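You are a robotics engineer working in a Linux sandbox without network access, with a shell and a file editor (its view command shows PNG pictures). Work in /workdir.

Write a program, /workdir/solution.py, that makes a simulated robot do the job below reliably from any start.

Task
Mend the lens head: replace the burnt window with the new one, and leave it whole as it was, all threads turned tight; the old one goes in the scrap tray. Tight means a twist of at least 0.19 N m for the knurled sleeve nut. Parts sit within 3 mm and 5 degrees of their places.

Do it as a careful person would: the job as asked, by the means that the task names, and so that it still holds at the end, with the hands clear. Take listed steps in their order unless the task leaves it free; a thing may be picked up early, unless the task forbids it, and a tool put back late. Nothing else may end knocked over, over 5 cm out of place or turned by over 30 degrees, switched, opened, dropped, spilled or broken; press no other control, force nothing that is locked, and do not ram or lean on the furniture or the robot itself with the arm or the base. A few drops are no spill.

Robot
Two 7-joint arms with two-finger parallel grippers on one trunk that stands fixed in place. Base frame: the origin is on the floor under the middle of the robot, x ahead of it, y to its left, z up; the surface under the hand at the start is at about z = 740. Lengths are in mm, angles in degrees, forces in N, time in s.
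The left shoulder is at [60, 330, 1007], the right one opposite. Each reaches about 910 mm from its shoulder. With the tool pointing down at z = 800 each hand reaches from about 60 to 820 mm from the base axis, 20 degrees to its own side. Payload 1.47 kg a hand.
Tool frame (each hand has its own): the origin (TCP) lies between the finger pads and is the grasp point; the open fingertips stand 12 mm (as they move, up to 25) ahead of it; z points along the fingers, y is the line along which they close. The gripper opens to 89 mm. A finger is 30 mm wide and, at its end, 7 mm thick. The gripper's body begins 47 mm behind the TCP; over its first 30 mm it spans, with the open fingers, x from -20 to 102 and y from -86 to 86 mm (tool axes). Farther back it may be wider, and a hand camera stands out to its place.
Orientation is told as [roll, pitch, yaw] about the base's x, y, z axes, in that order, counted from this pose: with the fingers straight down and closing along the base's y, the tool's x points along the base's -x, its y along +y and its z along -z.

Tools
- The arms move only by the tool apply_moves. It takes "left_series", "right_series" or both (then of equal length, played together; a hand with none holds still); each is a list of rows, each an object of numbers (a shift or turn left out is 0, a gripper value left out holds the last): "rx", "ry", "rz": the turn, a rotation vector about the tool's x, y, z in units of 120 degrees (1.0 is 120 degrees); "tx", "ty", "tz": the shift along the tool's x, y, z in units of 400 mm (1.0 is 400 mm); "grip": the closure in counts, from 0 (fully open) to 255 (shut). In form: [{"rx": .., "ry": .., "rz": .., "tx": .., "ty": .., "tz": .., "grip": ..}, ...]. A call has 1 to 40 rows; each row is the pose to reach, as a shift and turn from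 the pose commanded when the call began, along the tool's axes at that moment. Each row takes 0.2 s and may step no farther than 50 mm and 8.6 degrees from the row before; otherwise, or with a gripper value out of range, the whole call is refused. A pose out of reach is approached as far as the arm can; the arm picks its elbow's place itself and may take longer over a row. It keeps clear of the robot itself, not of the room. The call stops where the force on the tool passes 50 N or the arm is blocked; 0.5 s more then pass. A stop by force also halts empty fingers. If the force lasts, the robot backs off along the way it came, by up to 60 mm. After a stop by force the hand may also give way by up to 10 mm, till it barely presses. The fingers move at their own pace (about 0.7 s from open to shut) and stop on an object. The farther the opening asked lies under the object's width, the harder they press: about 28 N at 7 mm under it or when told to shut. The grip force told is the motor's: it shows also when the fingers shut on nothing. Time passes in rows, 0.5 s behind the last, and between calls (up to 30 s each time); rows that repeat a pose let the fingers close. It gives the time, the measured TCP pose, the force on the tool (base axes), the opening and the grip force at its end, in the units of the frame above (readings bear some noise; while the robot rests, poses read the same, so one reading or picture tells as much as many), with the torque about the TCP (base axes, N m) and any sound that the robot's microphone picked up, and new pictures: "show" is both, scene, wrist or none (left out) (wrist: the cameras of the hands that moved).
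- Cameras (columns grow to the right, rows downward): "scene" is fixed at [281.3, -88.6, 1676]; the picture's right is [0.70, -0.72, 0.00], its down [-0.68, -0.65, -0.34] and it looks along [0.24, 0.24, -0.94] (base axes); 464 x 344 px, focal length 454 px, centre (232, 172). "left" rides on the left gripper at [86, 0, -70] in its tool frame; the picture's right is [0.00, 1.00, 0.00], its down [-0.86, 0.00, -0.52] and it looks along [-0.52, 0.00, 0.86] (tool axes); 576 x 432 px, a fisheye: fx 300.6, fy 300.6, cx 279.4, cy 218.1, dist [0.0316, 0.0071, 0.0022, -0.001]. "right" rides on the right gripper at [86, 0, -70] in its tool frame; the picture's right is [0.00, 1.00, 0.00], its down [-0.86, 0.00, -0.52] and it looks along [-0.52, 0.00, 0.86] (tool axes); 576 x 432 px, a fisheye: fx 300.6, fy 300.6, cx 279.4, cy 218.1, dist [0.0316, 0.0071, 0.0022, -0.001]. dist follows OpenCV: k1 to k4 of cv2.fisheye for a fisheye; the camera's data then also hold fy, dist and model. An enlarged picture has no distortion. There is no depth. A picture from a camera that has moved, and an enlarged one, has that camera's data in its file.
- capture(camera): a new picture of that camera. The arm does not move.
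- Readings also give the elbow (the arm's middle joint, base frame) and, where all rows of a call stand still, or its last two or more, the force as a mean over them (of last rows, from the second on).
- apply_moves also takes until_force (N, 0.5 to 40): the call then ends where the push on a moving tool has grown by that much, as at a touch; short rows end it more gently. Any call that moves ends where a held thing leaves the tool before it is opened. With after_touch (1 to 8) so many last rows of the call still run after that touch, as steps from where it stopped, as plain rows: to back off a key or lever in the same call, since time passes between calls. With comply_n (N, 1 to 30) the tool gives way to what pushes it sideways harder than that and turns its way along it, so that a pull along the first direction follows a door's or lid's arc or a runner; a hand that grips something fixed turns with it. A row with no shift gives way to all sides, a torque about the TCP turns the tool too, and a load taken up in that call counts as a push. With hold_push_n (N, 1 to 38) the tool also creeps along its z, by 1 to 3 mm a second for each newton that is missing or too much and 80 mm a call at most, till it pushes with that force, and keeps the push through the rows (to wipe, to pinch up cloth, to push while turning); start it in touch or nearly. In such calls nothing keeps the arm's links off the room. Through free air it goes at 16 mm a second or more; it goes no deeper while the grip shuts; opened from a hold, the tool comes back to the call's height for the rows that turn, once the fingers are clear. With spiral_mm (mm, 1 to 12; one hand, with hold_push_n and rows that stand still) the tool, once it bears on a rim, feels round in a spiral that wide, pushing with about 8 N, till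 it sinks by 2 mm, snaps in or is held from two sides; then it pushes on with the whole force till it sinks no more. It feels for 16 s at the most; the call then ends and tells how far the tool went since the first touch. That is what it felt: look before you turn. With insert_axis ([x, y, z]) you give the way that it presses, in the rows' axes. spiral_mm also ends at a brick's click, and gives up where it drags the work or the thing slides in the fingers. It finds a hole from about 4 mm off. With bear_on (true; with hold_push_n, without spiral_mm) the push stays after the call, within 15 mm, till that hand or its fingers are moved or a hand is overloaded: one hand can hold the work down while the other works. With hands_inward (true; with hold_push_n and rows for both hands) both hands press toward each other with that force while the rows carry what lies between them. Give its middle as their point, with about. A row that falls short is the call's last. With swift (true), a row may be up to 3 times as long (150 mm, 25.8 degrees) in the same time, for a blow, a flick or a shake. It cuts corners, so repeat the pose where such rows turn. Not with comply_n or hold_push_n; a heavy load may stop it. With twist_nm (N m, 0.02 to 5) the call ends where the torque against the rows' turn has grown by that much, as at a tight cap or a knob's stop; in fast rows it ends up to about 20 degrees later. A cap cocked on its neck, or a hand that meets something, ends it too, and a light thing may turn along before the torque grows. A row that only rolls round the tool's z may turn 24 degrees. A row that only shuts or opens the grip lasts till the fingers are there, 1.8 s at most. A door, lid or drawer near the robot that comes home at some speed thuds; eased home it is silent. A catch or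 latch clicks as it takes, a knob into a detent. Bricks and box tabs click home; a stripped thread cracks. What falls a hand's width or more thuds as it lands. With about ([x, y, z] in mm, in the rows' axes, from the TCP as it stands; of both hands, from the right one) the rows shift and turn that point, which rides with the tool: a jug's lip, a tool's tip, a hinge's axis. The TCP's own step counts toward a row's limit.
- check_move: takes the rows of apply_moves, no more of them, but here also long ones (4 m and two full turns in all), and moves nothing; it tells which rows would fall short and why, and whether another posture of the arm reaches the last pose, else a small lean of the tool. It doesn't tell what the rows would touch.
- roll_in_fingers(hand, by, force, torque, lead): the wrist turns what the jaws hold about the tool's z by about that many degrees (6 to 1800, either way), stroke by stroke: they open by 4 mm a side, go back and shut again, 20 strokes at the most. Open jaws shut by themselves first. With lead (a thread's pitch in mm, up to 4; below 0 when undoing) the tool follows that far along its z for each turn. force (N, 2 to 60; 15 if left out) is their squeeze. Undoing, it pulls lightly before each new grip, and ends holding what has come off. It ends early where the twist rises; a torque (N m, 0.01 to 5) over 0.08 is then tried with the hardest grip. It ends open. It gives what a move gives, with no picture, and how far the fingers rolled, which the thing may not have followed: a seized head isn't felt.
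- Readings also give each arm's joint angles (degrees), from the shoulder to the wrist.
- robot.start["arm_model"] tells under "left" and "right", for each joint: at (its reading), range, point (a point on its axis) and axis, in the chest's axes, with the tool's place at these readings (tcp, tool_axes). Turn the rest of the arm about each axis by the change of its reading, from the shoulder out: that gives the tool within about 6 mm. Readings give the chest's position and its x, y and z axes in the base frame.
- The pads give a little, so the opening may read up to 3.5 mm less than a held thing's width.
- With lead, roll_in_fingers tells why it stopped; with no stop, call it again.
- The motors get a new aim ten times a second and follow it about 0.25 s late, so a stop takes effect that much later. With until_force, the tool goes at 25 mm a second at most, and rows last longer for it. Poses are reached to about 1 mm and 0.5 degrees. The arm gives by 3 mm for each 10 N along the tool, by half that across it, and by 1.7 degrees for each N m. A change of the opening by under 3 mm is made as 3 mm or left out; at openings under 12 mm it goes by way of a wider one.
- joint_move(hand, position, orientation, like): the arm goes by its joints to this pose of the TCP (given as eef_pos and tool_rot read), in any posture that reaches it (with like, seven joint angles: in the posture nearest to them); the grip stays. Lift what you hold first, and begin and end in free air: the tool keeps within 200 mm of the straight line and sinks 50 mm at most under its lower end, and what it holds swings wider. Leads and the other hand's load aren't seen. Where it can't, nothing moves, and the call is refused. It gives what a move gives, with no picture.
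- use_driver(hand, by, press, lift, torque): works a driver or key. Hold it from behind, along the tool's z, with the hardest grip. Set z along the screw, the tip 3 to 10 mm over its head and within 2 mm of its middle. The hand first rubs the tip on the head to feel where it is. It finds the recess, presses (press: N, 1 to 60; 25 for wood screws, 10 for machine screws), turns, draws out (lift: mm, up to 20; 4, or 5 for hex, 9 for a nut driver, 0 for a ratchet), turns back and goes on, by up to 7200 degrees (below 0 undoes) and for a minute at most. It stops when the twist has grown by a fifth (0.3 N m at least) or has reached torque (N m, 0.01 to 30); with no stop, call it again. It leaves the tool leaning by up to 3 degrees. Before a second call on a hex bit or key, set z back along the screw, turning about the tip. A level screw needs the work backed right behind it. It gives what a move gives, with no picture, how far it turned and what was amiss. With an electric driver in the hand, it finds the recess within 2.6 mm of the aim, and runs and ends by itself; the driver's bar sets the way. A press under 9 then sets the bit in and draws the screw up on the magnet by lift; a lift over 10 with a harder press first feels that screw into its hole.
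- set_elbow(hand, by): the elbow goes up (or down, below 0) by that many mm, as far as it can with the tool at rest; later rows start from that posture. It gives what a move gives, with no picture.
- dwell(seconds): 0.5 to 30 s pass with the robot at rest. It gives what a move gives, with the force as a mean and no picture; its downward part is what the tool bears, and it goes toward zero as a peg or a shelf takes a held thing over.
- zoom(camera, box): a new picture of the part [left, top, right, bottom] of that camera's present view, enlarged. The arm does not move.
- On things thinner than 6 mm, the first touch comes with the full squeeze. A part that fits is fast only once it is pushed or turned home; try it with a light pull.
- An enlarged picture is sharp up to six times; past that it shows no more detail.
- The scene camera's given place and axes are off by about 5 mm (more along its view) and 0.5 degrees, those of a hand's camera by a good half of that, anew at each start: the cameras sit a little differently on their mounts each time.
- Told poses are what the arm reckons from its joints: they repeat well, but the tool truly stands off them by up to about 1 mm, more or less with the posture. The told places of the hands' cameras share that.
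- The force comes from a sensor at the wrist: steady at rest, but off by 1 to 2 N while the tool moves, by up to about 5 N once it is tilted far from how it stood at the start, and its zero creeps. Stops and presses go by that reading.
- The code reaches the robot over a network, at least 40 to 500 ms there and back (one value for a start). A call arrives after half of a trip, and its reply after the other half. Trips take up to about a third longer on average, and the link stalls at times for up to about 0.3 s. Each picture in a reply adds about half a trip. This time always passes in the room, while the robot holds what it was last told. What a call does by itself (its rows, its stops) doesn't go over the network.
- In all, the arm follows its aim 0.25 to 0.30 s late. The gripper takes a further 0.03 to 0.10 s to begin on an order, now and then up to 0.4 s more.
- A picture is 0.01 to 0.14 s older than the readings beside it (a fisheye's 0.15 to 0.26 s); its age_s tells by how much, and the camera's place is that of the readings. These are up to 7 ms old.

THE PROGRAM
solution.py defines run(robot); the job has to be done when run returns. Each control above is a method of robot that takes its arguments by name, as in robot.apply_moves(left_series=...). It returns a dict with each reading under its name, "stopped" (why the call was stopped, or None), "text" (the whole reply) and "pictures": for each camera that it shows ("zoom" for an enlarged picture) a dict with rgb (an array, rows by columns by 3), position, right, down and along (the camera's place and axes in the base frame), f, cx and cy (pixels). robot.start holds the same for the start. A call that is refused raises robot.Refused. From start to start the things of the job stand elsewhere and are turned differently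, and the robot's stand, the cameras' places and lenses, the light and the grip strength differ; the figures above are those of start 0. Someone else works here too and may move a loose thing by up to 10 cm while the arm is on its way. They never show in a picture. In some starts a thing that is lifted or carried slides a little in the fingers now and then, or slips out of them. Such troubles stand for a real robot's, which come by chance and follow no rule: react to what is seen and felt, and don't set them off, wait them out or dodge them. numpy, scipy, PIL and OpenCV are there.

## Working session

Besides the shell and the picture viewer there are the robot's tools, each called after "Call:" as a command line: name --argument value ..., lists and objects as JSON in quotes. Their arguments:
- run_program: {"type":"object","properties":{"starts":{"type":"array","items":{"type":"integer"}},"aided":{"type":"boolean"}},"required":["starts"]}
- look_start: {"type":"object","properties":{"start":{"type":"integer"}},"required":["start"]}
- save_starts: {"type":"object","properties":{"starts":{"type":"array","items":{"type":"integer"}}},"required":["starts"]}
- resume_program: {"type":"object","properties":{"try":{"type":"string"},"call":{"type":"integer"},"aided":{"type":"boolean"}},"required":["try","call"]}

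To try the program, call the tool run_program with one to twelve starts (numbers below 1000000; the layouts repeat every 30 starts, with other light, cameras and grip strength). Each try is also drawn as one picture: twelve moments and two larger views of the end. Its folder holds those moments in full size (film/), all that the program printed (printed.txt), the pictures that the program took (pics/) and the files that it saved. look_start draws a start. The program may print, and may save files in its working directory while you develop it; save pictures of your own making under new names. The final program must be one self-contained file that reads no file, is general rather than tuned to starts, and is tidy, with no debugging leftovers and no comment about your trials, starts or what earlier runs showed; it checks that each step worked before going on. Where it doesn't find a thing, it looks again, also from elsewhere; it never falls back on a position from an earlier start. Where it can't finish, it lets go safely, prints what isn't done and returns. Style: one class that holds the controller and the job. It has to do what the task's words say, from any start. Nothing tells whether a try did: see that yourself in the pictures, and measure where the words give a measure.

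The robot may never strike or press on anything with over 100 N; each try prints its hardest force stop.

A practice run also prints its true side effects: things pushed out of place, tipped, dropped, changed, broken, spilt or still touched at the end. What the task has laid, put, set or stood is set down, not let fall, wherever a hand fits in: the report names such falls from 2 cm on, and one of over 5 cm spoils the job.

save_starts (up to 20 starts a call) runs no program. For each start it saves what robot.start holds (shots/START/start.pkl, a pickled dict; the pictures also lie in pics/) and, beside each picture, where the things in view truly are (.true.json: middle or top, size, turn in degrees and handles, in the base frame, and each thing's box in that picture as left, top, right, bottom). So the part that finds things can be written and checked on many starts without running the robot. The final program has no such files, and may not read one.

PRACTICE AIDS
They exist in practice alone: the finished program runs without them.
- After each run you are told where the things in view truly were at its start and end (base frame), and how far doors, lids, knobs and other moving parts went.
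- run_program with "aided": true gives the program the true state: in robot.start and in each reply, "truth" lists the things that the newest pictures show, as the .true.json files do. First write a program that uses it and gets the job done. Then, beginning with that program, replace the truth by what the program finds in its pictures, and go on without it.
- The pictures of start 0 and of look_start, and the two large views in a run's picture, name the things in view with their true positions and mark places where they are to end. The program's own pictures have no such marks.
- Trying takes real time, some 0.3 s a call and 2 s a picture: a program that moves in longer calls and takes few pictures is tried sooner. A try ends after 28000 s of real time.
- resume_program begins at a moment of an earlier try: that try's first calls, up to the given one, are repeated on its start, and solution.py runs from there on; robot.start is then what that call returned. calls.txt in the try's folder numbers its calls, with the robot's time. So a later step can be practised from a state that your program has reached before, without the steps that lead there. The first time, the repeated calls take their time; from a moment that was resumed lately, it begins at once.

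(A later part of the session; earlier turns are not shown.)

```bash
cd /workdir && sed -n 1,420p dev/mender.py
```

```text
"""Replaces the burnt window of a lens head with the new one and screws the head together again.

Every part is round, so it is found by fitting its outline to the edges in a hand camera's picture.
Lengths are in mm and angles in degrees; poses are in the base frame unless said otherwise.
"""
from types import SimpleNamespace as Record

import cv2
import numpy as np
from scipy.spatial.transform import Rotation

UP = np.array([0.0, 0.0, 1.0])
DOWNWARD = np.diag([-1.0, 1.0, -1.0])
SIDE = {'left': 1, 'right': -1}

# Half cross-sections of the parts, as (radius, height over the part's foot).
WINDOW = [(0, 7), (15.7, 7), (15.7, 0), (20.5, 0), (20.4, 12.8), (15, 13), (15, 17.6), (13.6, 19), (11.9, 19),
          (11.9, 16), (0, 16)]
OUTLINE = {
    'body': [(0, 15.2), (29.9, 15.2), (29.9, 55.5), (28, 57.5), (0, 57.5)],
    'neck': [(0, 0), (20.5, 0), (20.5, 15.5), (15, 15.5), (15, 20.1), (13.6, 21.5), (11.7, 21.5), (0, 21.5)],
    'burnt': WINDOW,
    'new': WINDOW,
    'ring': [(11.9, 7), (15.7, 7), (15.7, 0), (20.5, 0), (20.5, 12), (15, 12), (15, 16.6), (13.6, 18), (11.9, 18)],
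    'nozzle': [(3.8, 7), (15.7, 7), (15.7, 0), (20.5, 0), (20.5, 9.4), (19.5, 10.5), (15, 10.5), (7, 36), (3.8, 36)],
    'nut': [(16, 46), (21.7, 46), (21.7, 0), (26.9, 0), (26.9, 49.4), (25.4, 51), (16, 51)],
}
# From a part's foot up to the foot of the next one on the head; the tight nut reaches down over the others.
RISE = {'body': 57.5, 'neck': 15.5, 'burnt': 13, 'new': 13, 'ring': 12, 'nozzle': -35, 'nut': 51}
# From a part's foot up to the middle of the wall that the fingers take.
WAIST = {'burnt': 6.5, 'new': 6.5, 'ring': 6, 'nozzle': 5, 'nut': 28}
NAME = {'burnt': 'burnt window', 'new': 'new window', 'ring': 'air ring', 'nozzle': 'copper nozzle', 'nut': 'sleeve nut'}
PAIR = ('ring', 'nozzle')
TABLE_HEIGHT, BOARD_THICKNESS = 740, 12
PLATE = (130, 100, 15)
TRAY, TRAY_FLOOR = (110, 100, 28), 4
THREAD_PITCH, THREAD_LENGTH, STROKE, TIGHT = 1.5, 6.0, 300, 0.30

# Colours, as the lowest and highest (hue, saturation, value).
TINT = {
    'teal': ((160, 0.14, 0.15), (200, 0.5, 1)),
    'wood': ((26, 0.25, 0.35), (44, 0.56, 1)),
    'yellow': ((39, 0.6, 0.25), (62, 1, 1)),
    'blue': ((203, 0.15, 0.08), (242, 1, 1)),
    'purple': ((235, 0.2, 0), (300, 1, 1)),
    'red': ((-20, 0.33, 0.06), (13, 1, 1)),
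    'copper': ((13, 0.5, 0.08), (33, 1, 1)),
    'black': ((-60, 0, 0), (300, 0.45, 0.3)),
    'dull': ((-60, 0, 0.1), (300, 0.42, 1)),
    'grey': ((-60, 0, 0.25), (300, 0.17, 1)),
    'soot': ((15, 0, 0.1), (150, 0.45, 0.55)),
    'brown': ((15, 0.12, 0.12), (55, 0.6, 0.8)),
    'clear': ((160, 0.06, 0.2), (228, 0.5, 1)),
}
# The colours of each part's wall and glass, and the colour that gives it away from afar.
WALL = {'body': 'blue', 'neck': 'dull', 'burnt': 'dull', 'new': 'dull', 'ring': 'red', 'nozzle': 'copper', 'nut': 'black'}
GLASS = {'neck': 'purple', 'burnt': 'brown', 'new': 'clear'}
TELLTALE = {**WALL, 'burnt': 'soot', 'new': 'grey'}
GOOD_MATCH = 0.58


def unit(vector):
    return vector / (np.linalg.norm(vector, axis=-1, keepdims=True) + 1e-12)


def turn(axis, degrees):
    return Rotation.from_rotvec(np.asarray(axis, float) * degrees, degrees=True).as_matrix()


def wrap(degrees):
    return (degrees + 180) % 360 - 180


def heading(vector):
    return np.degrees(np.arctan2(vector[1], vector[0]))


def angle_between(a, b):
    return np.degrees(np.arccos(np.clip(a @ b, -1, 1)))


def apart(a, b):
    """Distance as seen from above."""
    return np.linalg.norm((a - b)[..., :2], axis=-1)


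def frame_of(axis):
    side = unit(np.cross(axis, (1, 0, 0) if abs(axis[0]) < 0.8 else (0, 1, 0)))
    return np.column_stack([side, np.cross(axis, side), axis])


def lattice(reaches, steps):
    ticks = [np.arange(-(reach // step), reach // step + 1) * step for reach, step in zip(reaches, steps)]
    return np.stack(np.meshgrid(*ticks, indexing='ij'), -1).reshape(-1, len(ticks))


def attitude(yaw, pitch=0.0):
    """A tool that points down, turned by yaw, then tipped about its closing line; a pitch over 0 raises the camera."""
    return turn(UP, yaw) @ DOWNWARD @ turn((0, 1, 0), pitch)


def yaw_of(rotation):
    return heading(rotation[:, 1]) - 90


def fingertip(gap):
    """How far the fingertips stand ahead of the TCP."""
    return float(np.interp(gap, (30, 40, 47, 54, 68, 89), (24.7, 24.4, 23.1, 22.1, 19.6, 12.2)))


def counts(gap):
    return int(np.clip((88.8 - gap) / 0.348, 0, 255))


def tinted(rgb, tint):
    hsv = cv2.cvtColor(rgb.reshape(1, -1, 3).astype(np.float32) / 255, cv2.COLOR_RGB2HSV).reshape(rgb.shape)
    hsv[..., 0] = (hsv[..., 0] + 60) % 360 - 60
    return np.all((hsv >= TINT[tint][0]) & (hsv <= TINT[tint][1]), axis=-1)


def sample(image, pixels):
    flat = pixels.reshape(-1, 2).astype(np.float32)
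    places = np.resize(flat, (len(flat) // 1024 + 1, 1024, 2))
    values = cv2.remap(image, places, None, cv2.INTER_LINEAR).reshape(-1, image.shape[2])
    return values[:len(flat)].reshape(*pixels.shape[:-1], image.shape[2])


class Mender:
    """The controller and the job. A step whose check fails raises RuntimeError; the job then takes stock and goes on."""

    def __init__(self, robot):
        self.robot = robot
        self.readings = dict(robot.start)
        arms = robot.start['arm_model']
        self.shoulder = {hand: np.array(arms[hand]['point'][0]) for hand in SIDE}
        self.roll_sense = {hand: np.sign(np.dot(arms[hand]['axis'][6], arms[hand]['tool_axes'][2])) for hand in SIDE}
        self.models, self.lens = {}, {}
        self.mount = {hand: np.zeros(3) for hand in SIDE}
        self.calibrated = set()
        self.hand = None
        self.board_height = TABLE_HEIGHT + BOARD_THICKNESS
        self.head = self.plate = self.tray = None
        self.board, self.board_margin = np.zeros((0, 3)), np.zeros(0)
        self.window = 'burnt'
        self.stack = self.chain('nut')
        self.top = self.askew = self.load = None
        self.loose = {}
        self.scrapped = self.tight = False

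    # ------------------------------------------------------------------ shapes

    @staticmethod
    def body(parts, foot, axis=UP):
        """Parts that sit on one another, with the place of the lowest one's foot and their axis."""
        return Record(parts=tuple(parts), foot=np.array(foot, float), axis=unit(np.array(axis, float)), match=0.0)

    def model(self, parts):
        """The creases, the flanks and the filled cross-section of parts that sit on one another."""
        if parts not in self.models:
            solid = np.zeros((640, 128), np.uint8)
            corners, flanks, base = set(), [], 0.0
            for index, part in enumerate(parts):
                outline = np.array(OUTLINE[part], float) + (0, base)
                cv2.fillPoly(solid, [np.round(outline * 4 + (0, 16)).astype(np.int32)], 1)
                corners |= {(r, z) for r, z in outline if r > 0}
                for a, b in zip(outline, np.roll(outline, -1, 0)):
                    count = int(np.linalg.norm(b - a) / 1.5) if a[0] + b[0] else 0
                    normal = unit(np.array([b[1] - a[1], a[0] - b[0]]))
                    flanks += [(*(a + (b - a) * (k + 0.5) / count), *normal, index) for k in range(count)]
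                base += RISE[part]
            creases = [(r, z, angle) for r, z in sorted(corners)
                       for angle in np.linspace(0, 2 * np.pi, int(r * 3) + 16, endpoint=False)]
            radius, height = np.max(list(corners), axis=0)
            self.models[parts] = Record(solid=cv2.erode(solid, np.ones((3, 3))) > 0, creases=np.array(creases),
                                        flanks=np.array(flanks), radius=radius, height=height,
                                        extent=np.hypot(radius, height / 2))
        return self.models[parts]

    def centre(self, body):
        return body.foot + body.axis * self.model(body.parts).height / 2

    def centred(self, parts, centre, axis):
        return self.body(parts, centre - axis * self.model(parts).height / 2, axis)

    def hull(self, body):
        """Points on a body's creases; its outermost points are among them."""
        r, z, angle = self.model(body.parts).creases.T
        return np.column_stack([r * np.cos(angle), r * np.sin(angle), z]) @ frame_of(body.axis).T + body.foot

    def skin(self, body):
        """Points spread over a body's surface, with their normals, radii and the index of their part."""
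        frame = frame_of(body.axis)
        r, z, outward, upward, index = np.repeat(self.model(body.parts).flanks, 20, axis=0).T
        cos, sin = np.cos(np.arange(len(r)) * 0.32), np.sin(np.arange(len(r)) * 0.32)
        points = np.column_stack([r * cos, r * sin, z]) @ frame.T + body.foot
        return points, np.column_stack([outward * cos, outward * sin, upward]) @ frame.T, r, index

    def chain(self, top):
        """The parts of the head from its body up to this one."""
        order = ('body', 'neck', top if top in ('burnt', 'new') else self.window, 'ring', 'nozzle', 'nut')
        return order[:order.index(top) + 1]

    def seated(self, parts):
        """These parts in their place on the head."""
        return self.body(parts, self.head + UP * sum(RISE[part] for part in self.chain(parts[0])[:-1]))

    @staticmethod
    def finger_boxes(gap, tip):
        inner = gap / 2
        boxes = [((-15, inner, tip - 30), (15, inner + 8, tip)), ((-18, inner, -47), (18, inner + 30, tip - 30))]
        return boxes + [((low[0], -high[1], low[2]), (high[0], -low[1], high[2])) for low, high in boxes]

    @staticmethod
    def rectangle(centre, size, yaw, step=4.0):
        """Points along the sides of a level rectangle, and the directions of those sides."""
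        points, tangents = [], []
        for length, width, way in (size[0], size[1], yaw), (size[1], size[0], yaw + 90):
            along, across = turn(UP, way).T[:2]
            for offset in (-width / 2, width / 2):
                ticks = lattice((length / 2,), (step,))
                points.append(centre + offset * across + ticks * along)
                tangents.append(np.ones_like(ticks) * along)
        return np.vstack(points), np.vstack(tangents)

    # ------------------------------------------------------------------ pictures

    def view(self, picture, hand):
        """A picture made ready for matching: its camera, its log brightness and the direction of its edges."""
        position, rotation = self.pose(hand)
        shade = cv2.GaussianBlur(np.log(picture['rgb'].astype(np.float32) + 25), (0, 0), 1.0)
        gx, gy = cv2.Sobel(shade, cv2.CV_32F, 1, 0) / 8, cv2.Sobel(shade, cv2.CV_32F, 0, 1) / 8
        tensor = np.dstack([(gx * gx - gy * gy).sum(2), (2 * gx * gy).sum(2), (gx * gx + gy * gy).sum(2)])
        tensor = cv2.GaussianBlur(tensor, (0, 0), 0.8)
        noise = 4 * float(np.median(tensor[..., 2])) + 1e-4
        return Record(picture=picture, colour=cv2.blur(picture['rgb'], (3, 3)), shade=shade, noise=noise ** 0.5,
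                      grain={0: tensor[..., :2] / (tensor[..., 2:] + noise)},
                      eye=picture['position'] + rotation @ self.mount[hand],
                      axes=np.array([picture[key] for key in ('right', 'down', 'along')]),
                      position=position, rotation=rotation, gap=self.gap(hand))

    def look(self, hand, centre=None, radius=None):
        """The hand camera's whole view, or an enlarged one of the ball round a point."""
        if centre is None or hand not in self.lens:
            self.lens[hand] = self.view(self.call('capture', camera=hand)['pictures'][hand], hand)
        lens = self.lens[hand]
        if centre is None:
            return lens
        position, rotation = self.pose(hand)
        target = lens.position + lens.rotation @ rotation.T @ (centre - position)
        size = np.array(lens.shade.shape[1::-1])
        half = np.clip(lens.picture['f'] * np.arcsin(min(radius / np.linalg.norm(target - lens.eye), 1)), 40, 150)
        middle = np.clip(self.project(lens, target), half + 1, size - half - 1)
        box = [int(edge) for edge in (*(middle - half), *(middle + half))]
        return self.view(self.call('zoom', camera=hand, box=box)['pictures']['zoom'], hand)

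    @staticmethod
    def project(view, points):
        picture, local = view.picture, (points - view.eye) @ view.axes.T
        if picture.get('model') == 'fisheye':
            radial = np.linalg.norm(local[..., :2], axis=-1) + 1e-9
            angle = np.minimum(np.arctan2(radial, local[..., 2]), 1.5)
            scale = angle * np.polyval([*picture['dist'][::-1], 1], angle ** 2) / radial
        else:
            scale = 1 / np.maximum(local[..., 2], 1.0)
        focal = (picture['f'], picture.get('fy', picture['f']))
        return local[..., :2] * scale[..., None] * focal + (picture['cx'], picture['cy'])

    def magnification(self, view, point):
        """Pixels for each mm at this point."""
        across = frame_of(unit(point - view.eye)).T[:2]
        return np.linalg.norm(self.project(view, point + across) - self.project(view, point), axis=1).mean()

    @staticmethod
    def along_sight(view, point, height):
        """Where the line of sight through a point passes this height."""
        return view.eye + (point - view.eye) * (height - view.eye[2]) / (point[..., 2:] - view.eye[2])

    def in_sight(self, view, points, bodies):
        """Which points lie in the picture, hidden neither by the gripper nor by these bodies."""
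        pixels = self.project(view, points)
        seen = np.all((pixels > 3) & (pixels < np.array(view.shade.shape[1::-1]) - 4), axis=1)
        eye, rays = (view.eye - view.position) @ view.rotation, (points - view.eye) @ view.rotation + 1e-9
        for low, high in np.array(self.finger_boxes(view.gap, fingertip(view.gap)) + [((-20, -86, -77), (40, 86, -47))]):
            cuts = np.sort([(low - 0.7 - eye) / rays, (high + 0.7 - eye) / rays], axis=0)
            seen &= (cuts[0].max(1) > np.minimum(cuts[1].min(1), 1)) | (cuts[1].min(1) < 0)
        for body in bodies:
            model, frame = self.model(body.parts), frame_of(body.axis)
            start = (points - body.foot) @ frame
            way = unit((view.eye - body.foot) @ frame - start)
            nearest = ((UP * model.height / 2 - start) * way).sum(1)
            passing = np.linalg.norm(start + way * nearest[:, None] - UP * model.height / 2, axis=1)
            near = seen & (passing < model.extent)
            lengths = np.maximum(nearest[near] - model.extent, 0.6)[:, None] + np.arange(0, 2 * model.extent, 1.3)
            x, y, z = (start[near, k, None] + way[near, k, None] * lengths for k in range(3))
            column = np.minimum(np.sqrt(x * x + y * y) * 4 + 0.5, 127).astype(int)
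            seen[near] = ~model.solid[np.clip(z * 4 + 16.5, 0, 639).astype(int), column].any(1)
        return seen

    def contour(self, view, body, cover=(), thin=1):
        """Points and directions of those creases and silhouettes of a body that a view shows."""
        model, frame = self.model(body.parts), frame_of(body.axis)
        r, z, angle = model.creases[::thin].T
        points = [np.column_stack([r * np.cos(angle), r * np.sin(angle), z])]
        tangents = [np.column_stack([-np.sin(angle), np.cos(angle), 0 * z])]
        eye = (view.eye - body.foot) @ frame
        r, z, outward, upward, _ = model.flanks[model.flanks[:, 2] > 0.1][::thin].T
        cosine = (r - upward * (eye[2] - z) / outward) / (np.hypot(*eye[:2]) + 1e-9)
        for side in (-1, 1):
            angle = np.arctan2(eye[1], eye[0]) + side * np.arccos(np.clip(cosine, -1, 1))
            cos, sin, grazed = np.cos(angle), np.sin(angle), abs(cosine) < 1
            points.append(np.column_stack([r * cos, r * sin, z])[grazed])
            tangents.append(np.column_stack([-upward * cos, -upward * sin, outward])[grazed])
        points, tangents = np.vstack(points) @ frame.T + body.foot, np.vstack(tangents) @ frame.T
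        seen = self.in_sight(view, points, [body, *cover])
        return points[seen], tangents[seen]

    def agreement(self, view, points, tangents, shifts=np.zeros((1, 3)), blur=0.0):
        """How well the picture's edges run along a contour at each of these shifts, from -1 to 1."""
        if len(points) < 20:
            return np.zeros(len(shifts))
        sigma = round(2 * blur * self.magnification(view, points.mean(0))) / 2
        if sigma not in view.grain:
            view.grain[sigma] = cv2.GaussianBlur(view.grain[0], (0, 0), sigma)
        x, y = unit(self.project(view, points + 0.3 * tangents) - self.project(view, points)).T
        grain = sample(view.grain[sigma], self.project(view, points + shifts[:, None]))
        return (grain[..., 0] * (y * y - x * x) - grain[..., 1] * 2 * x * y).mean(1)

    def nearest_edges(self, view, pixels, normals, span):
        """For each pixel, the way along its normal to the likeliest edge within span, and how clear that edge is."""
        steps = np.arange(-np.ceil(span) - 1, np.ceil(span) + 1.1, 0.5)
        strip = sample(view.shade, pixels[:, None] + steps[:, None] * normals[:, None])
        slope, steps = np.linalg.norm(strip[:, 2:] - strip[:, :-2], axis=2), steps[2:-2]
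        before, here, after = slope[:, :-2], slope[:, 1:-1], slope[:, 2:]
        merit = (here >= before) * (here > after) * here / (here + 3 * view.noise) * np.exp(-(steps / span) ** 2)
        best = np.arange(len(pixels)), merit.argmax(1)
        bend = np.maximum(2 * here[best] - before[best] - after[best], 1e-9)
        offsets = steps[best[1]] + np.clip(0.25 * (after[best] - before[best]) / bend, -0.3, 0.3)
        return offsets, (merit[best] > 0) * here[best] ** 2 / (here[best] ** 2 + 4 * view.noise ** 2)

    def fit(self, view, guess, cover, lean):
        """Pulls a body onto the edges of a view; its axis may give by about lean degrees."""
        body, scale = self.body(guess.parts, guess.foot, guess.axis), self.magnification(view, self.centre(guess))
        stiffness = 1 / np.radians(max(lean, 1e-3))
        prior = np.diag([0.05, 0.05, 0.05, stiffness, stiffness])
        for reach in (2.0, 1.6, 1.2, 0.9, 0.7, 0.5, 0.5):
            points, tangents = self.contour(view, body, cover)
            if len(points) < 40:
                return body
            pixels, centre, across = self.project(view, points), self.centre(body), frame_of(body.axis)[:, :2]
            normals = unit(self.project(view, points + 0.3 * tangents) - pixels)[:, ::-1] * (1, -1)
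            offsets, trust = self.nearest_edges(view, pixels, normals, np.clip(reach * scale, 2, 30))
            pull = np.column_stack([((self.project(view, points + 0.1 * way) - pixels) * normals).sum(1) for way in np.eye(3)])
            design = np.hstack([pull, np.cross(points - centre, pull) @ across]) / (0.1 * scale)
            back, change = np.r_[0, 0, 0, np.cross(body.axis, guess.axis) @ across * stiffness], np.zeros(5)
            for _ in range(4):
                weights = 2.5 * np.sqrt(trust) / (1 + ((offsets / scale - design @ change) / (0.3 * reach)) ** 2)
                change = np.linalg.lstsq(np.vstack([design * weights[:, None], prior]),
                                         np.r_[offsets / scale * weights, back], rcond=None)[0]
            body = self.centred(body.parts, centre + change[:3], Rotation.from_rotvec(across @ change[3:]).apply(body.axis))
        body.match = float(self.agreement(view, *self.contour(view, body, cover))[0])
        return body

    def best_fit(self, view, guesses, reach, depth, lean=0.0, cover=()):
        """The best fit near any of the guesses: within reach across the view, depth along it and lean degrees."""
        step, seeds = max(1.0, reach / 10), []
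        for guess in guesses:
            centre = self.centre(guess)
            sight = frame_of(unit(centre - view.eye))
            offsets = lattice((reach, reach, depth), (step, step, 3 * step))
            for tilt in lattice((lean, lean), (9, 9)):
                axis = turn(frame_of(guess.axis)[:, :2] @ tilt, 1) @ guess.axis
                contour = self.contour(view, self.centred(guess.parts, centre, axis), cover, thin=3)
                scores = self.agreement(view, *contour, offsets @ sight.T, 0.35 * step)
                for _ in range(3):
                    best = offsets[scores.argmax()]
                    seeds.append((scores.max(), self.centred(guess.parts, centre + sight @ best, axis)))
                    scores[np.linalg.norm((offsets - best) / (1, 1, 3), axis=1) < 1.5 * step] = -1
        seeds.sort(key=lambda seed: -seed[0])
        found = max((self.fit(view, seed, cover, lean) for _, seed in seeds[:4 + len(seeds) // 10]), key=lambda b: b.match)
        return max(found, self.fit(view, found, cover, lean), key=lambda b: b.match)

    def right_colours(self, view, body, cover):
        points, normals, radii, index = self.skin(body)
        seen = (unit(view.eye - points) * normals).sum(1) > 0.35
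        seen[seen] = self.in_sight(view, points[seen], [body, *cover])
        colours = sample(view.colour, self.project(view, points))
        for k, part in enumerate(body.parts):
            own = seen & (index == k)
            for tint, zone in (WALL[part], own), (GLASS.get(part), own & (radii > 4.5) & (radii < 10.5)):
                if tint and zone.sum() >= 12 and tinted(colours[zone], tint).mean() < 0.35:
                    return False
        return True

    def recognise(self, view, guesses, reach, depth, lean=0.0, cover=()):
        """The best fit if both its edges and its colours bear it out, else None."""
        body = self.best_fit(view, guesses, reach, depth, lean, cover)
        return body if body.match > GOOD_MATCH and self.right_colours(view, body, cover) else None

    def watch(self, hand, body, reach=10, lean=0.0, cover=()):
        """A body as an enlarged picture shows it now, or None if it isn't about where it was."""
        view = self.look(hand, self.centre(body), self.model(body.parts).extent + reach)
        return self.recognise(view, [body], reach, 10, lean, cover)

    def identify(self, view, part, place, support):
        """A part about this line of sight, whether it stands, lies on its side or is upside down."""
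        lying = turn((0, 1, 0), 117.5 if part == 'nozzle' else 90) @ UP
        guesses = []
        for axis in [UP, -UP] + [turn(UP, yaw) @ lying for yaw in range(0, 360, 15)]:
            under = self.hull(self.centred((part,), np.zeros(3), axis))[:, 2].min()
            guesses.append(self.centred((part,), self.along_sight(view, place, support - under), axis))
        cover = [body for body in self.known_bodies() if part not in body.parts]
        rough = self.best_fit(view, guesses, 18, 16, 8, cover)
        return self.recognise(view, [rough], 5, 6, 18, cover)

    def floor_plan(self, view, height):
        """The picture laid flat on a level plane: the cells, their colours and which of them the picture shows."""
        cells = (lattice((450, 600), (3, 3)) + (480, 0)).reshape(301, 401, 2)
        cells = np.dstack([cells, np.full(cells.shape[:2], height)])
        shown = self.in_sight(view, cells.reshape(-1, 3), []).reshape(cells.shape[:2])
        return cells, sample(view.colour, self.project(view, cells)), shown
```

```bash
cd /workdir && sed -n 420,830p dev/mender.py
```

```text
        return cells, sample(view.colour, self.project(view, cells)), shown

    def likely_places(self, view, part):
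        """Places on the board's plane, best first, behind which a small thing of this part's colour shows."""
        cells, colours, shown = self.floor_plan(view, self.board_height)
        ground = tinted(colours, 'teal') | tinted(colours, 'wood') | tinted(colours, 'yellow')
        if self.head is not None:
            ground |= apart(cells, self.head) < 85
        shown[shown] = self.in_sight(view, cells[shown], self.known_bodies())
        shown = cv2.erode(shown.astype(np.uint8), np.ones((3, 3))) > 0

        def spread(values, mm):
            return cv2.GaussianBlur(values.astype(np.float32), (0, 0), mm / 3)

        grain = sample(view.grain[0], self.project(view, cells)) * shown[..., None]
        roundness = spread(np.linalg.norm(grain, axis=2), 12) - np.linalg.norm(spread(grain, 12), axis=2)
        merit = spread(tinted(colours, TELLTALE[part]) & shown, 10) * roundness * (spread(ground, 40) > 0.3)
        places = []
        while len(places) < 5 and merit.max() > 0.006:
            places.append(cells.reshape(-1, 3)[merit.argmax()])
            merit[apart(cells, places[-1]) < 35] = 0
        return places

    @staticmethod
    def largest_patch(mask):
        mask = cv2.morphologyEx(mask.astype(np.uint8), cv2.MORPH_OPEN, np.ones((3, 3)))
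        count, labels, stats, _ = cv2.connectedComponentsWithStats(mask)
        return labels == 1 + stats[1:, cv2.CC_STAT_AREA].argmax() if count > 1 else mask > 0

    def map_board(self, view):
        """Notes the board's cells with their distance from its edge, and how the head's plate is turned."""
        cells, colours, shown = self.floor_plan(view, self.board_height)
        patch = self.largest_patch(tinted(colours, 'teal') & shown).astype(np.uint8)
        if patch.sum() > len(self.board):
            cv2.fillConvexPoly(patch, cv2.convexHull(cv2.findNonZero(patch)), 1)
            margin = 3 * cv2.distanceTransform(patch, cv2.DIST_L2, 5)[::2, ::2]
            self.board, self.board_margin = cells[::2, ::2][margin > 0], margin[margin > 0]
        shifts = np.pad(lattice((6, 6), (1, 1)), ((0, 0), (0, 1)))
        self.plate = max(range(0, 180, 2), key=lambda yaw: self.agreement(
            view, *self.rectangle(self.head + UP * PLATE[2], PLATE, yaw), shifts, 1.0).max())

    def map_tray(self, view):
        """Notes the middle of the tray's floor and the way of its long side, if the view shows the tray."""
        cells, colours, _ = self.floor_plan(view, self.board_height + TRAY[2])
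        patch = self.largest_patch(tinted(colours, 'yellow'))
        if patch.sum() < 400:
            return False
        middle, size, yaw = cv2.minAreaRect(cells[patch][:, :2].astype(np.float32))
        if min(size) < TRAY[1] - 15 or max(size) > TRAY[0] + 45:
            return False
        rim = np.r_[middle, self.board_height + TRAY[2]]
        shifts = np.pad(lattice((21, 21), (1.5, 1.5)), ((0, 0), (0, 1)))
        fits = []
        for way in yaw + lattice((6,), (3,))[:, 0] + [[0], [90]]:
            for way in way:
                points, tangents = self.rectangle(rim, TRAY, way)
                scores = self.agreement(view, points, tangents, shifts, 1.0)
                fits.append((scores.max(), way, shifts[scores.argmax()]))
        _, way, shift = max(fits, key=lambda fit: fit[0])
        self.tray = Record(floor=rim + shift - UP * (TRAY[2] - TRAY_FLOOR), yaw=way)
        return True

    def in_tray(self, body):
        if self.tray is None:
            return False
        offset = (self.centre(body) - self.tray.floor) @ turn(UP, self.tray.yaw)
        return bool(np.all(abs(offset[:2]) < np.array(TRAY[:2]) / 2 - 12)) and self.hull(body)[:, 2].min() < self.tray.floor[2] + 8

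    # ------------------------------------------------------------------ motion

    def call(self, control, **arguments):
        reply = getattr(self.robot, control)(**arguments)
        self.readings.update(reply)
        return reply

    def pose(self, hand):
        rotation = Rotation.from_euler('xyz', self.readings[hand + '_tool_rot'], degrees=True).as_matrix() @ DOWNWARD
        return np.array(self.readings[hand + '_eef_pos'], float), rotation

    def gap(self, hand):
        return self.readings[hand + '_finger_gap']

    def wound(self, hand):
        """The last joint's angle, counted in the sense of a turn about the tool's z."""
        return self.roll_sense[hand] * self.readings[hand + '_joint angles'][6]

    def play(self, hand, rows, **stop):
        """Runs rows; tells whether the stop that was asked for ended them. Any other stop is a trouble."""
        stopped = self.call('apply_moves', **{hand + '_series': rows}, **stop)['stopped']
        if stopped and not (stop and ('as much as was asked' in stopped or 'torque grew' in stopped)):
            raise RuntimeError(f'the {hand} hand was stopped: {stopped}')
        return bool(stopped)

    def rows(self, hand, poses):
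        position, rotation = self.pose(hand)
        rows, spin = [], np.zeros(3)
        for place, turned in poses:
            vector = Rotation.from_matrix(rotation.T @ turned).as_rotvec(degrees=True)
            spin = min(vector, vector - 360 * unit(vector), key=lambda choice: np.linalg.norm(choice - spin))
            values = (*(place - position) @ rotation / 400, *spin / 120)
            rows.append({key: float(value) for key, value in zip(('tx', 'ty', 'tz', 'rx', 'ry', 'rz'), values)})
        return rows

    def move(self, hand, position, rotation=None, pace=None, **stop):
        """Goes straight to a pose at pace mm a row, more gently with a load."""
        start, held = self.pose(hand)
        swing = Rotation.from_matrix(held.T @ (held if rotation is None else rotation)).as_rotvec(degrees=True)
        pace = pace or (22 if self.load else 42)
        count = int(np.clip(np.ceil(max(np.linalg.norm(position - start) / pace, np.linalg.norm(swing) / 8)), 1, 39))
        rows = self.rows(hand, [(start + (position - start) * k / count, held @ turn(swing, k / count))
                                for k in range(1, count + 1)])
        return self.play(hand, rows + rows[-1:], **stop)

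    def settle(self, hand, position, rotation):
        """Corrects the pose in small moves till it is met closely."""
        for _ in range(3):
            if np.linalg.norm(position - self.pose(hand)[0]) < 0.35:
                return
            self.move(hand, position, rotation, pace=10)
        if np.linalg.norm(position - self.pose(hand)[0]) > 2:
            raise RuntimeError(f'the {hand} hand does not reach its pose')

    def roll(self, hand, degrees, advance=0.0, pace=23.5, **stop):
        """Turns the tool about its z, advancing along it."""
        count = int(np.clip(np.ceil(abs(degrees) / pace), 1, 40))
        rows = [{'rz': float(degrees * k / count / 120), 'tz': float(advance * k / count / 400)} for k in range(1, count + 1)]
        return self.play(hand, rows, **stop)

    def open_to(self, hand, gap):
        if abs(self.gap(hand) - gap) > 2:
            self.play(hand, [{'grip': counts(gap)}])

    def shut_on(self, hand, width):
        self.play(hand, [{'grip': 255}])
        if not width - 4.5 < self.gap(hand) < width + 3:
            raise RuntimeError(f'the fingers shut to {self.gap(hand)} mm, not on a part of {width:.0f} mm')

    def home(self, hand):
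        return attitude(25 * SIDE[hand])

    def roll_for(self, hand, position, rotation):
        """The turn about the tool's z that leads to a pose within the last joint's range, and that joint's angle there."""
        here, held = self.pose(hand)
        swung = self.wound(hand) + wrap(heading(position - self.shoulder[hand]) - heading(here - self.shoulder[hand]))
        shortest = wrap(yaw_of(held) - yaw_of(rotation))
        if abs(shortest) < 20:
            return shortest, swung + shortest
        return wrap(swung + shortest) - swung, wrap(swung + shortest)

    def known_bodies(self):
        bodies = list(self.loose.values())
        return bodies if self.head is None else [self.body(self.stack, self.head), *bodies]

    def obstacles(self, but=()):
        """Points on everything known that stands on the table, but for these parts."""
        clouds = [self.board]
        for body in self.known_bodies():
            points, _, _, index = self.skin(body)
            clouds.append(points[np.isin(index, [k for k, part in enumerate(body.parts) if part not in but])][::3])
        if self.plate is not None:
            cells = np.pad(lattice((PLATE[0] / 2, PLATE[1] / 2), (5, 5)), ((0, 0), (0, 1)))
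            clouds.append(self.head + UP * PLATE[2] + cells @ turn(UP, self.plate).T)
        if self.tray is not None:
            for inset in (0, 10):
                size = np.subtract(TRAY[:2], inset)
                clouds.append(self.rectangle(self.tray.floor + UP * (TRAY[2] - TRAY_FLOOR), size, self.tray.yaw)[0])
        return np.vstack(clouds)

    def clearance(self, obstacles, position, rotation, gap, tip):
        """The least distance of the gripper and the wrist from the obstacles that rise above the fingertips."""
        lowest = position[2] + tip * rotation[2, 2] - 15 * abs(rotation[2, 0])
        local = (obstacles[obstacles[:, 2] > lowest - 0.5] - position) @ rotation
        boxes = self.finger_boxes(gap, tip) + [((-20, -86, -77), (102, 86, -47)), ((-45, -86, -150), (115, 86, -77)),
                                               ((-55, -55, -330), (55, 55, -150))]
        return min(np.linalg.norm(np.maximum(np.maximum(low - local, local - high), 0), axis=1).min(initial=99)
                   for low, high in np.array(boxes))

    def route(self, hand, position, rotation):
        """The legs to a pose, each as (position, rotation, roll): up, round, across above everything, and down."""
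        here, held = self.pose(hand)
        if apart(position, here) < 12 and Rotation.from_matrix(held.T @ rotation).magnitude() < 0.25:
            return [(position, rotation, 0)]
        hanging = 30.0
        if self.load:
            hanging = max(hanging, *(-(self.hull(self.load) @ turned[2]).min() for turned in (held, rotation)))
        tallest = self.board_height + 170 if self.head is None else self.obstacles()[:, 2].max()
        height = tallest + hanging + 14
        above = np.r_[here[:2], max(here[2], height)]
        legs = [(above, held, 0)] if here[2] < height - 3 else []
        roll = self.roll_for(hand, position, rotation)[0]
        if abs(roll) > 45:
            if held[2, 2] > -0.99:
                held = attitude(yaw_of(held))
                legs.append((above, held, 0))
            legs.append((above, held @ turn(UP, roll), roll))
        if position[2] < height - 3:
            legs.append((np.r_[position[:2], height], rotation, 0))
        return legs + [(position, rotation, 0)]

    def reaches(self, hand, position, rotation):
        poses = []
        for place, turned, roll in self.route(hand, position, rotation):
            poses += [(place, turned @ turn(UP, -roll * k / 4)) for k in ((3, 2, 1, 0) if roll else (0,))]
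        return 'fall short' not in self.robot.check_move(**{hand + '_series': self.rows(hand, poses)})['text']

    def travel(self, hand, position, rotation):
        self.use(hand)
        for place, turned, roll in self.route(hand, position, rotation):
            if roll:
                self.roll(hand, roll)
            else:
                self.move(hand, place, turned)
        if np.linalg.norm(position - self.pose(hand)[0]) > 8:
            raise RuntimeError(f'the {hand} hand does not reach its pose')

    def retire(self, hand):
        """Takes a hand up and out to its own side."""
        rest = np.array([330, 380 * SIDE[hand], self.board_height + 310])
        self.hand = hand
        self.travel(hand, rest, attitude(50 * SIDE[hand]))
        self.hand = None

    def use(self, hand):
        """Leaves the room over the board to one hand."""
        if self.hand not in (None, hand):
            self.retire(self.hand)
        self.hand = hand

    def hands_for(self, point):
        """The hands that reach a point, the one at work first, else the right one first."""
        stretch = {hand: apart(point, self.shoulder[hand]) for hand in SIDE}
        hands = sorted(SIDE, key=lambda hand: (stretch[hand] > 660, hand != 'right'))
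        return [hand for hand in hands if stretch[hand] < 730]

    # ------------------------------------------------------------------ finding things

    def find_head(self):
        """Looks over the table till the head is seen."""
        self.head = self.plate = None
        places = (440, -40), (440, -230), (420, 130), (580, -60), (320, -40)
        for x, y in places:
            self.travel('right', np.array([x, y, self.board_height + 290]), attitude(-15))
            wide = self.look('right')
            for place in self.likely_places(wide, 'body'):
                guesses = [self.body(self.stack, self.along_sight(wide, place, self.board_height + rise) - UP * rise)
                           for rise in (25, 45, 65)]
                view = self.look('right', self.centre(guesses[1]), 100)
                rough = self.best_fit(view, guesses, 18, 40)
                base = self.recognise(view, [self.body(('body',), rough.foot)], 4, 6, cover=[self.body(self.chain('nut'), rough.foot)])
                if base:
                    self.head = base.foot
                    return
        raise RuntimeError('the lens head is not to be seen')

    def calibrate(self, hand):
        """Finds how the hand's camera really sits, from views of the head all round the tool's z."""
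        self.travel(hand, self.head + UP * 185, self.home(hand))
        sightings, design = [], []
        for k in range(3):
            if k:
                self.roll(hand, -120 * SIDE[hand])
            seen = self.watch(hand, self.body(self.stack, self.head), 18, lean=0.3)
            if not seen:
                raise RuntimeError('the lens head is not where it was')
            sightings.append(seen.foot)
            design.append(np.hstack([np.eye(2), -self.pose(hand)[1][:2, :2]]))
        sightings, design = np.array(sightings), np.vstack(design)
        solution = np.linalg.lstsq(design, sightings[:, :2].ravel(), rcond=None)[0]
        if abs(design @ solution - sightings[:, :2].ravel()).max() > 1.2:
            raise RuntimeError('the lens head did not stand still')
        self.mount[hand][:2] += solution[2:]
        self.head = np.r_[solution[:2], sightings[:, 2].mean()]
        if not self.calibrated:
            self.board_height = self.feel_height(hand)
        self.mount[hand][2] += self.head[2] - self.board_height
        self.head[2] = self.board_height
        self.calibrated.add(hand)

    def feel_height(self, hand):
        """The height of the head's foot, from a light touch on the top of the nut."""
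        nut_top = self.hull(self.seated(('nut',)))[:, 2].max()
        self.settle(hand, np.r_[self.head[:2], nut_top + 65], self.pose(hand)[1])
        self.open_to(hand, 38)
        tip = fingertip(self.gap(hand))
        self.move(hand, np.r_[self.head[:2], nut_top + tip + 14], pace=8, until_force=4)
        touched = self.move(hand, np.r_[self.head[:2], nut_top + tip - 14], pace=2, until_force=3)
        felt = self.pose(hand)[0][2] - tip
        self.move(hand, np.r_[self.head[:2], nut_top + 65])
        if not touched or abs(felt - nut_top) > 12:
            raise RuntimeError('the top of the nut was not felt')
        return self.head[2] + felt - nut_top

    def inspect(self, hand):
        """Looks at the head from above: where it stands, and which part is uppermost and how that sits."""
        for again in (False, True):
            if again:
                self.find_head()
                hand = 'right'
            self.travel(hand, self.head + UP * 195, self.home(hand))
            view = self.look(hand, self.head + UP * 90, 72)
            base = self.recognise(view, [self.body(('body',), self.head)], 14, 8, cover=[self.body(self.chain('nut'), self.head)])
            if base:
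                break
        else:
            raise RuntimeError('the lens head is not to be made out')
        self.head = self.along_sight(view, base.foot, self.board_height)
        self.loose.pop(self.askew, None)
        self.askew = None
        tops = ['nut', 'nozzle', 'ring', 'burnt', 'new', 'neck']
        for part in tops:
            inside = [self.body(self.chain('nozzle'), self.head)] if part == 'nut' else []
            self.top = self.recognise(view, [self.seated((part,))], 10, 12, 9, inside)
            if self.top:
                break
        else:
            self.stack = self.chain('neck')
            for part in tops[:-1]:
                seat = self.seated((part,)).foot + UP * (45 if part == 'nut' else 0)
                self.top = self.identify(view, part, seat + UP * 12, seat[2] + 4)
                if self.top:
                    break
            else:
                self.stack = self.chain('nut')
                raise RuntimeError('what sits on the head is not to be made out')
        offset = self.top.foot - self.seated((part,)).foot
        play = THREAD_LENGTH if part == 'nut' else 0
        sits = np.hypot(*offset[:2]) < 2.8 and -2.2 < offset[2] < play + 2.2 and angle_between(self.top.axis, UP) < 4
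        self.stack = self.chain(part)
        if part in ('burnt', 'new'):
            self.window = part
        self.loose = {parts: body for parts, body in self.loose.items() if not set(parts) & set(self.stack)}
        if not sits and part != 'neck':
            self.stack, self.askew = self.stack[:-1], (part,)
            self.loose[self.askew] = self.top

    def survey(self, wanted):
        """Looks over the board, from more and more places, till the tray and the wanted parts are found."""
        earlier = {parts[-1]: body for parts, body in self.loose.items() if parts[-1] in wanted}
        self.loose = {parts: body for parts, body in self.loose.items() if not set(parts) & set(wanted)}
        stands = [(-10, 0, 0), (50, -170, -25), (50, 170, 0), (-110, -60, 0), (0, 0, 180), (-60, -300, -40), (-60, 300, 40)]
        for number, (x, y, yaw) in enumerate(stands):
            position = self.head + (x, y, 270)
            hand = 'left' if y > 100 else 'right'
            if number and not self.reaches(hand, position, attitude(yaw)):
                continue
            self.travel(hand, position, attitude(yaw))
            wide = self.look(hand)
            if number == 0:
                self.map_board(wide)
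            if number == 0 or self.tray is None:
                self.map_tray(wide)
            for part in sorted(wanted, key=lambda part: part not in earlier):
                if not self.place_of(part):
                    self.spot(hand, wide, part, earlier.get(part) if number == 0 else None)
            if self.tray and all(self.place_of(part) for part in wanted):
                return

    def spot(self, hand, wide, part, earlier):
        """Searches one view for a part, first where it was last known to be."""
        body = earlier and self.watch(hand, earlier, lean=5, cover=self.known_bodies())
        for place in [] if body else self.likely_places(wide, part):
            view = self.look(hand, self.along_sight(wide, place, self.board_height + 20), 62)
            body = self.identify(view, part, place, self.board_height)
            if body and -22 < self.hull(body)[:, 2].min() - self.board_height < 32 and not any(
                    np.linalg.norm(self.centre(body) - self.centre(other)) < 8 for other in self.loose.values()):
                if part == 'nozzle' and body.axis[2] > 0.98:
                    body = self.recognise(view, [self.body(PAIR, body.foot - UP * RISE['ring'])], 2, 3, 3) or body
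                break
            body = None
        if body:
            self.loose[body.parts] = body

    def place_of(self, part):
        """The loose body that a part belongs to, if it is known."""
        return next((body for parts, body in self.loose.items() if part in parts), None)

    def take_stock(self):
        """Finds out anew where everything is."""
        if self.head is None or not self.calibrated:
            self.find_head()
            self.calibrate('right')
        self.inspect('right')
        absent = [part for part in ('nut', 'nozzle', 'ring', 'new', 'burnt') if part not in self.stack + (self.askew or ())]
        self.survey([part for part in absent if not (part == 'burnt' and self.scrapped)])

    # ------------------------------------------------------------------ handling

    def held(self, hand, rotation=None):
        """The load in the base frame, or as it would hang about the TCP in another rotation."""
        position, rotation = self.pose(hand) if rotation is None else (np.zeros(3), rotation)
        return self.body(self.load.parts, position + rotation @ self.load.foot, rotation @ self.load.axis)

    def note_load(self, hand, body):
        position, rotation = self.pose(hand)
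        self.load = self.body(body.parts, (body.foot - position) @ rotation, body.axis @ rotation)

    def check_load(self, hand):
        """Sees how the load sits in the fingers now."""
        body = self.watch(hand, self.held(hand), 6, lean=5) or self.watch(hand, self.held(hand), 14, lean=27)
        if not body:
            raise RuntimeError(f'the {NAME[self.load.parts[0]]} is not in the fingers as it was')
        self.note_load(hand, body)

    def grip_place(self, body, grasp):
        """Where the TCP goes to take a body, so that the fingers stay off the ground at the pick and at the set-down."""
        middle = self.centre(body) if grasp.endwise else body.foot + body.axis * WAIST[body.parts[0]]
        around, tip = (self.hull(body) - middle) @ grasp.rotation, fingertip(grasp.width)
        spots = np.insert(lattice((15, 15), (0.5, 0.5)) + (0, tip - 15), 1, 0, axis=1)
        merit = np.minimum(np.minimum(15 - abs(spots[:, 0]), tip - spots[:, 2]), 12)
        merit += 0.01 * (spots[:, 2] - abs(spots[:, 0]))
        for down in -grasp.rotation[2], -attitude(0, grasp.final_pitch)[2]:
```

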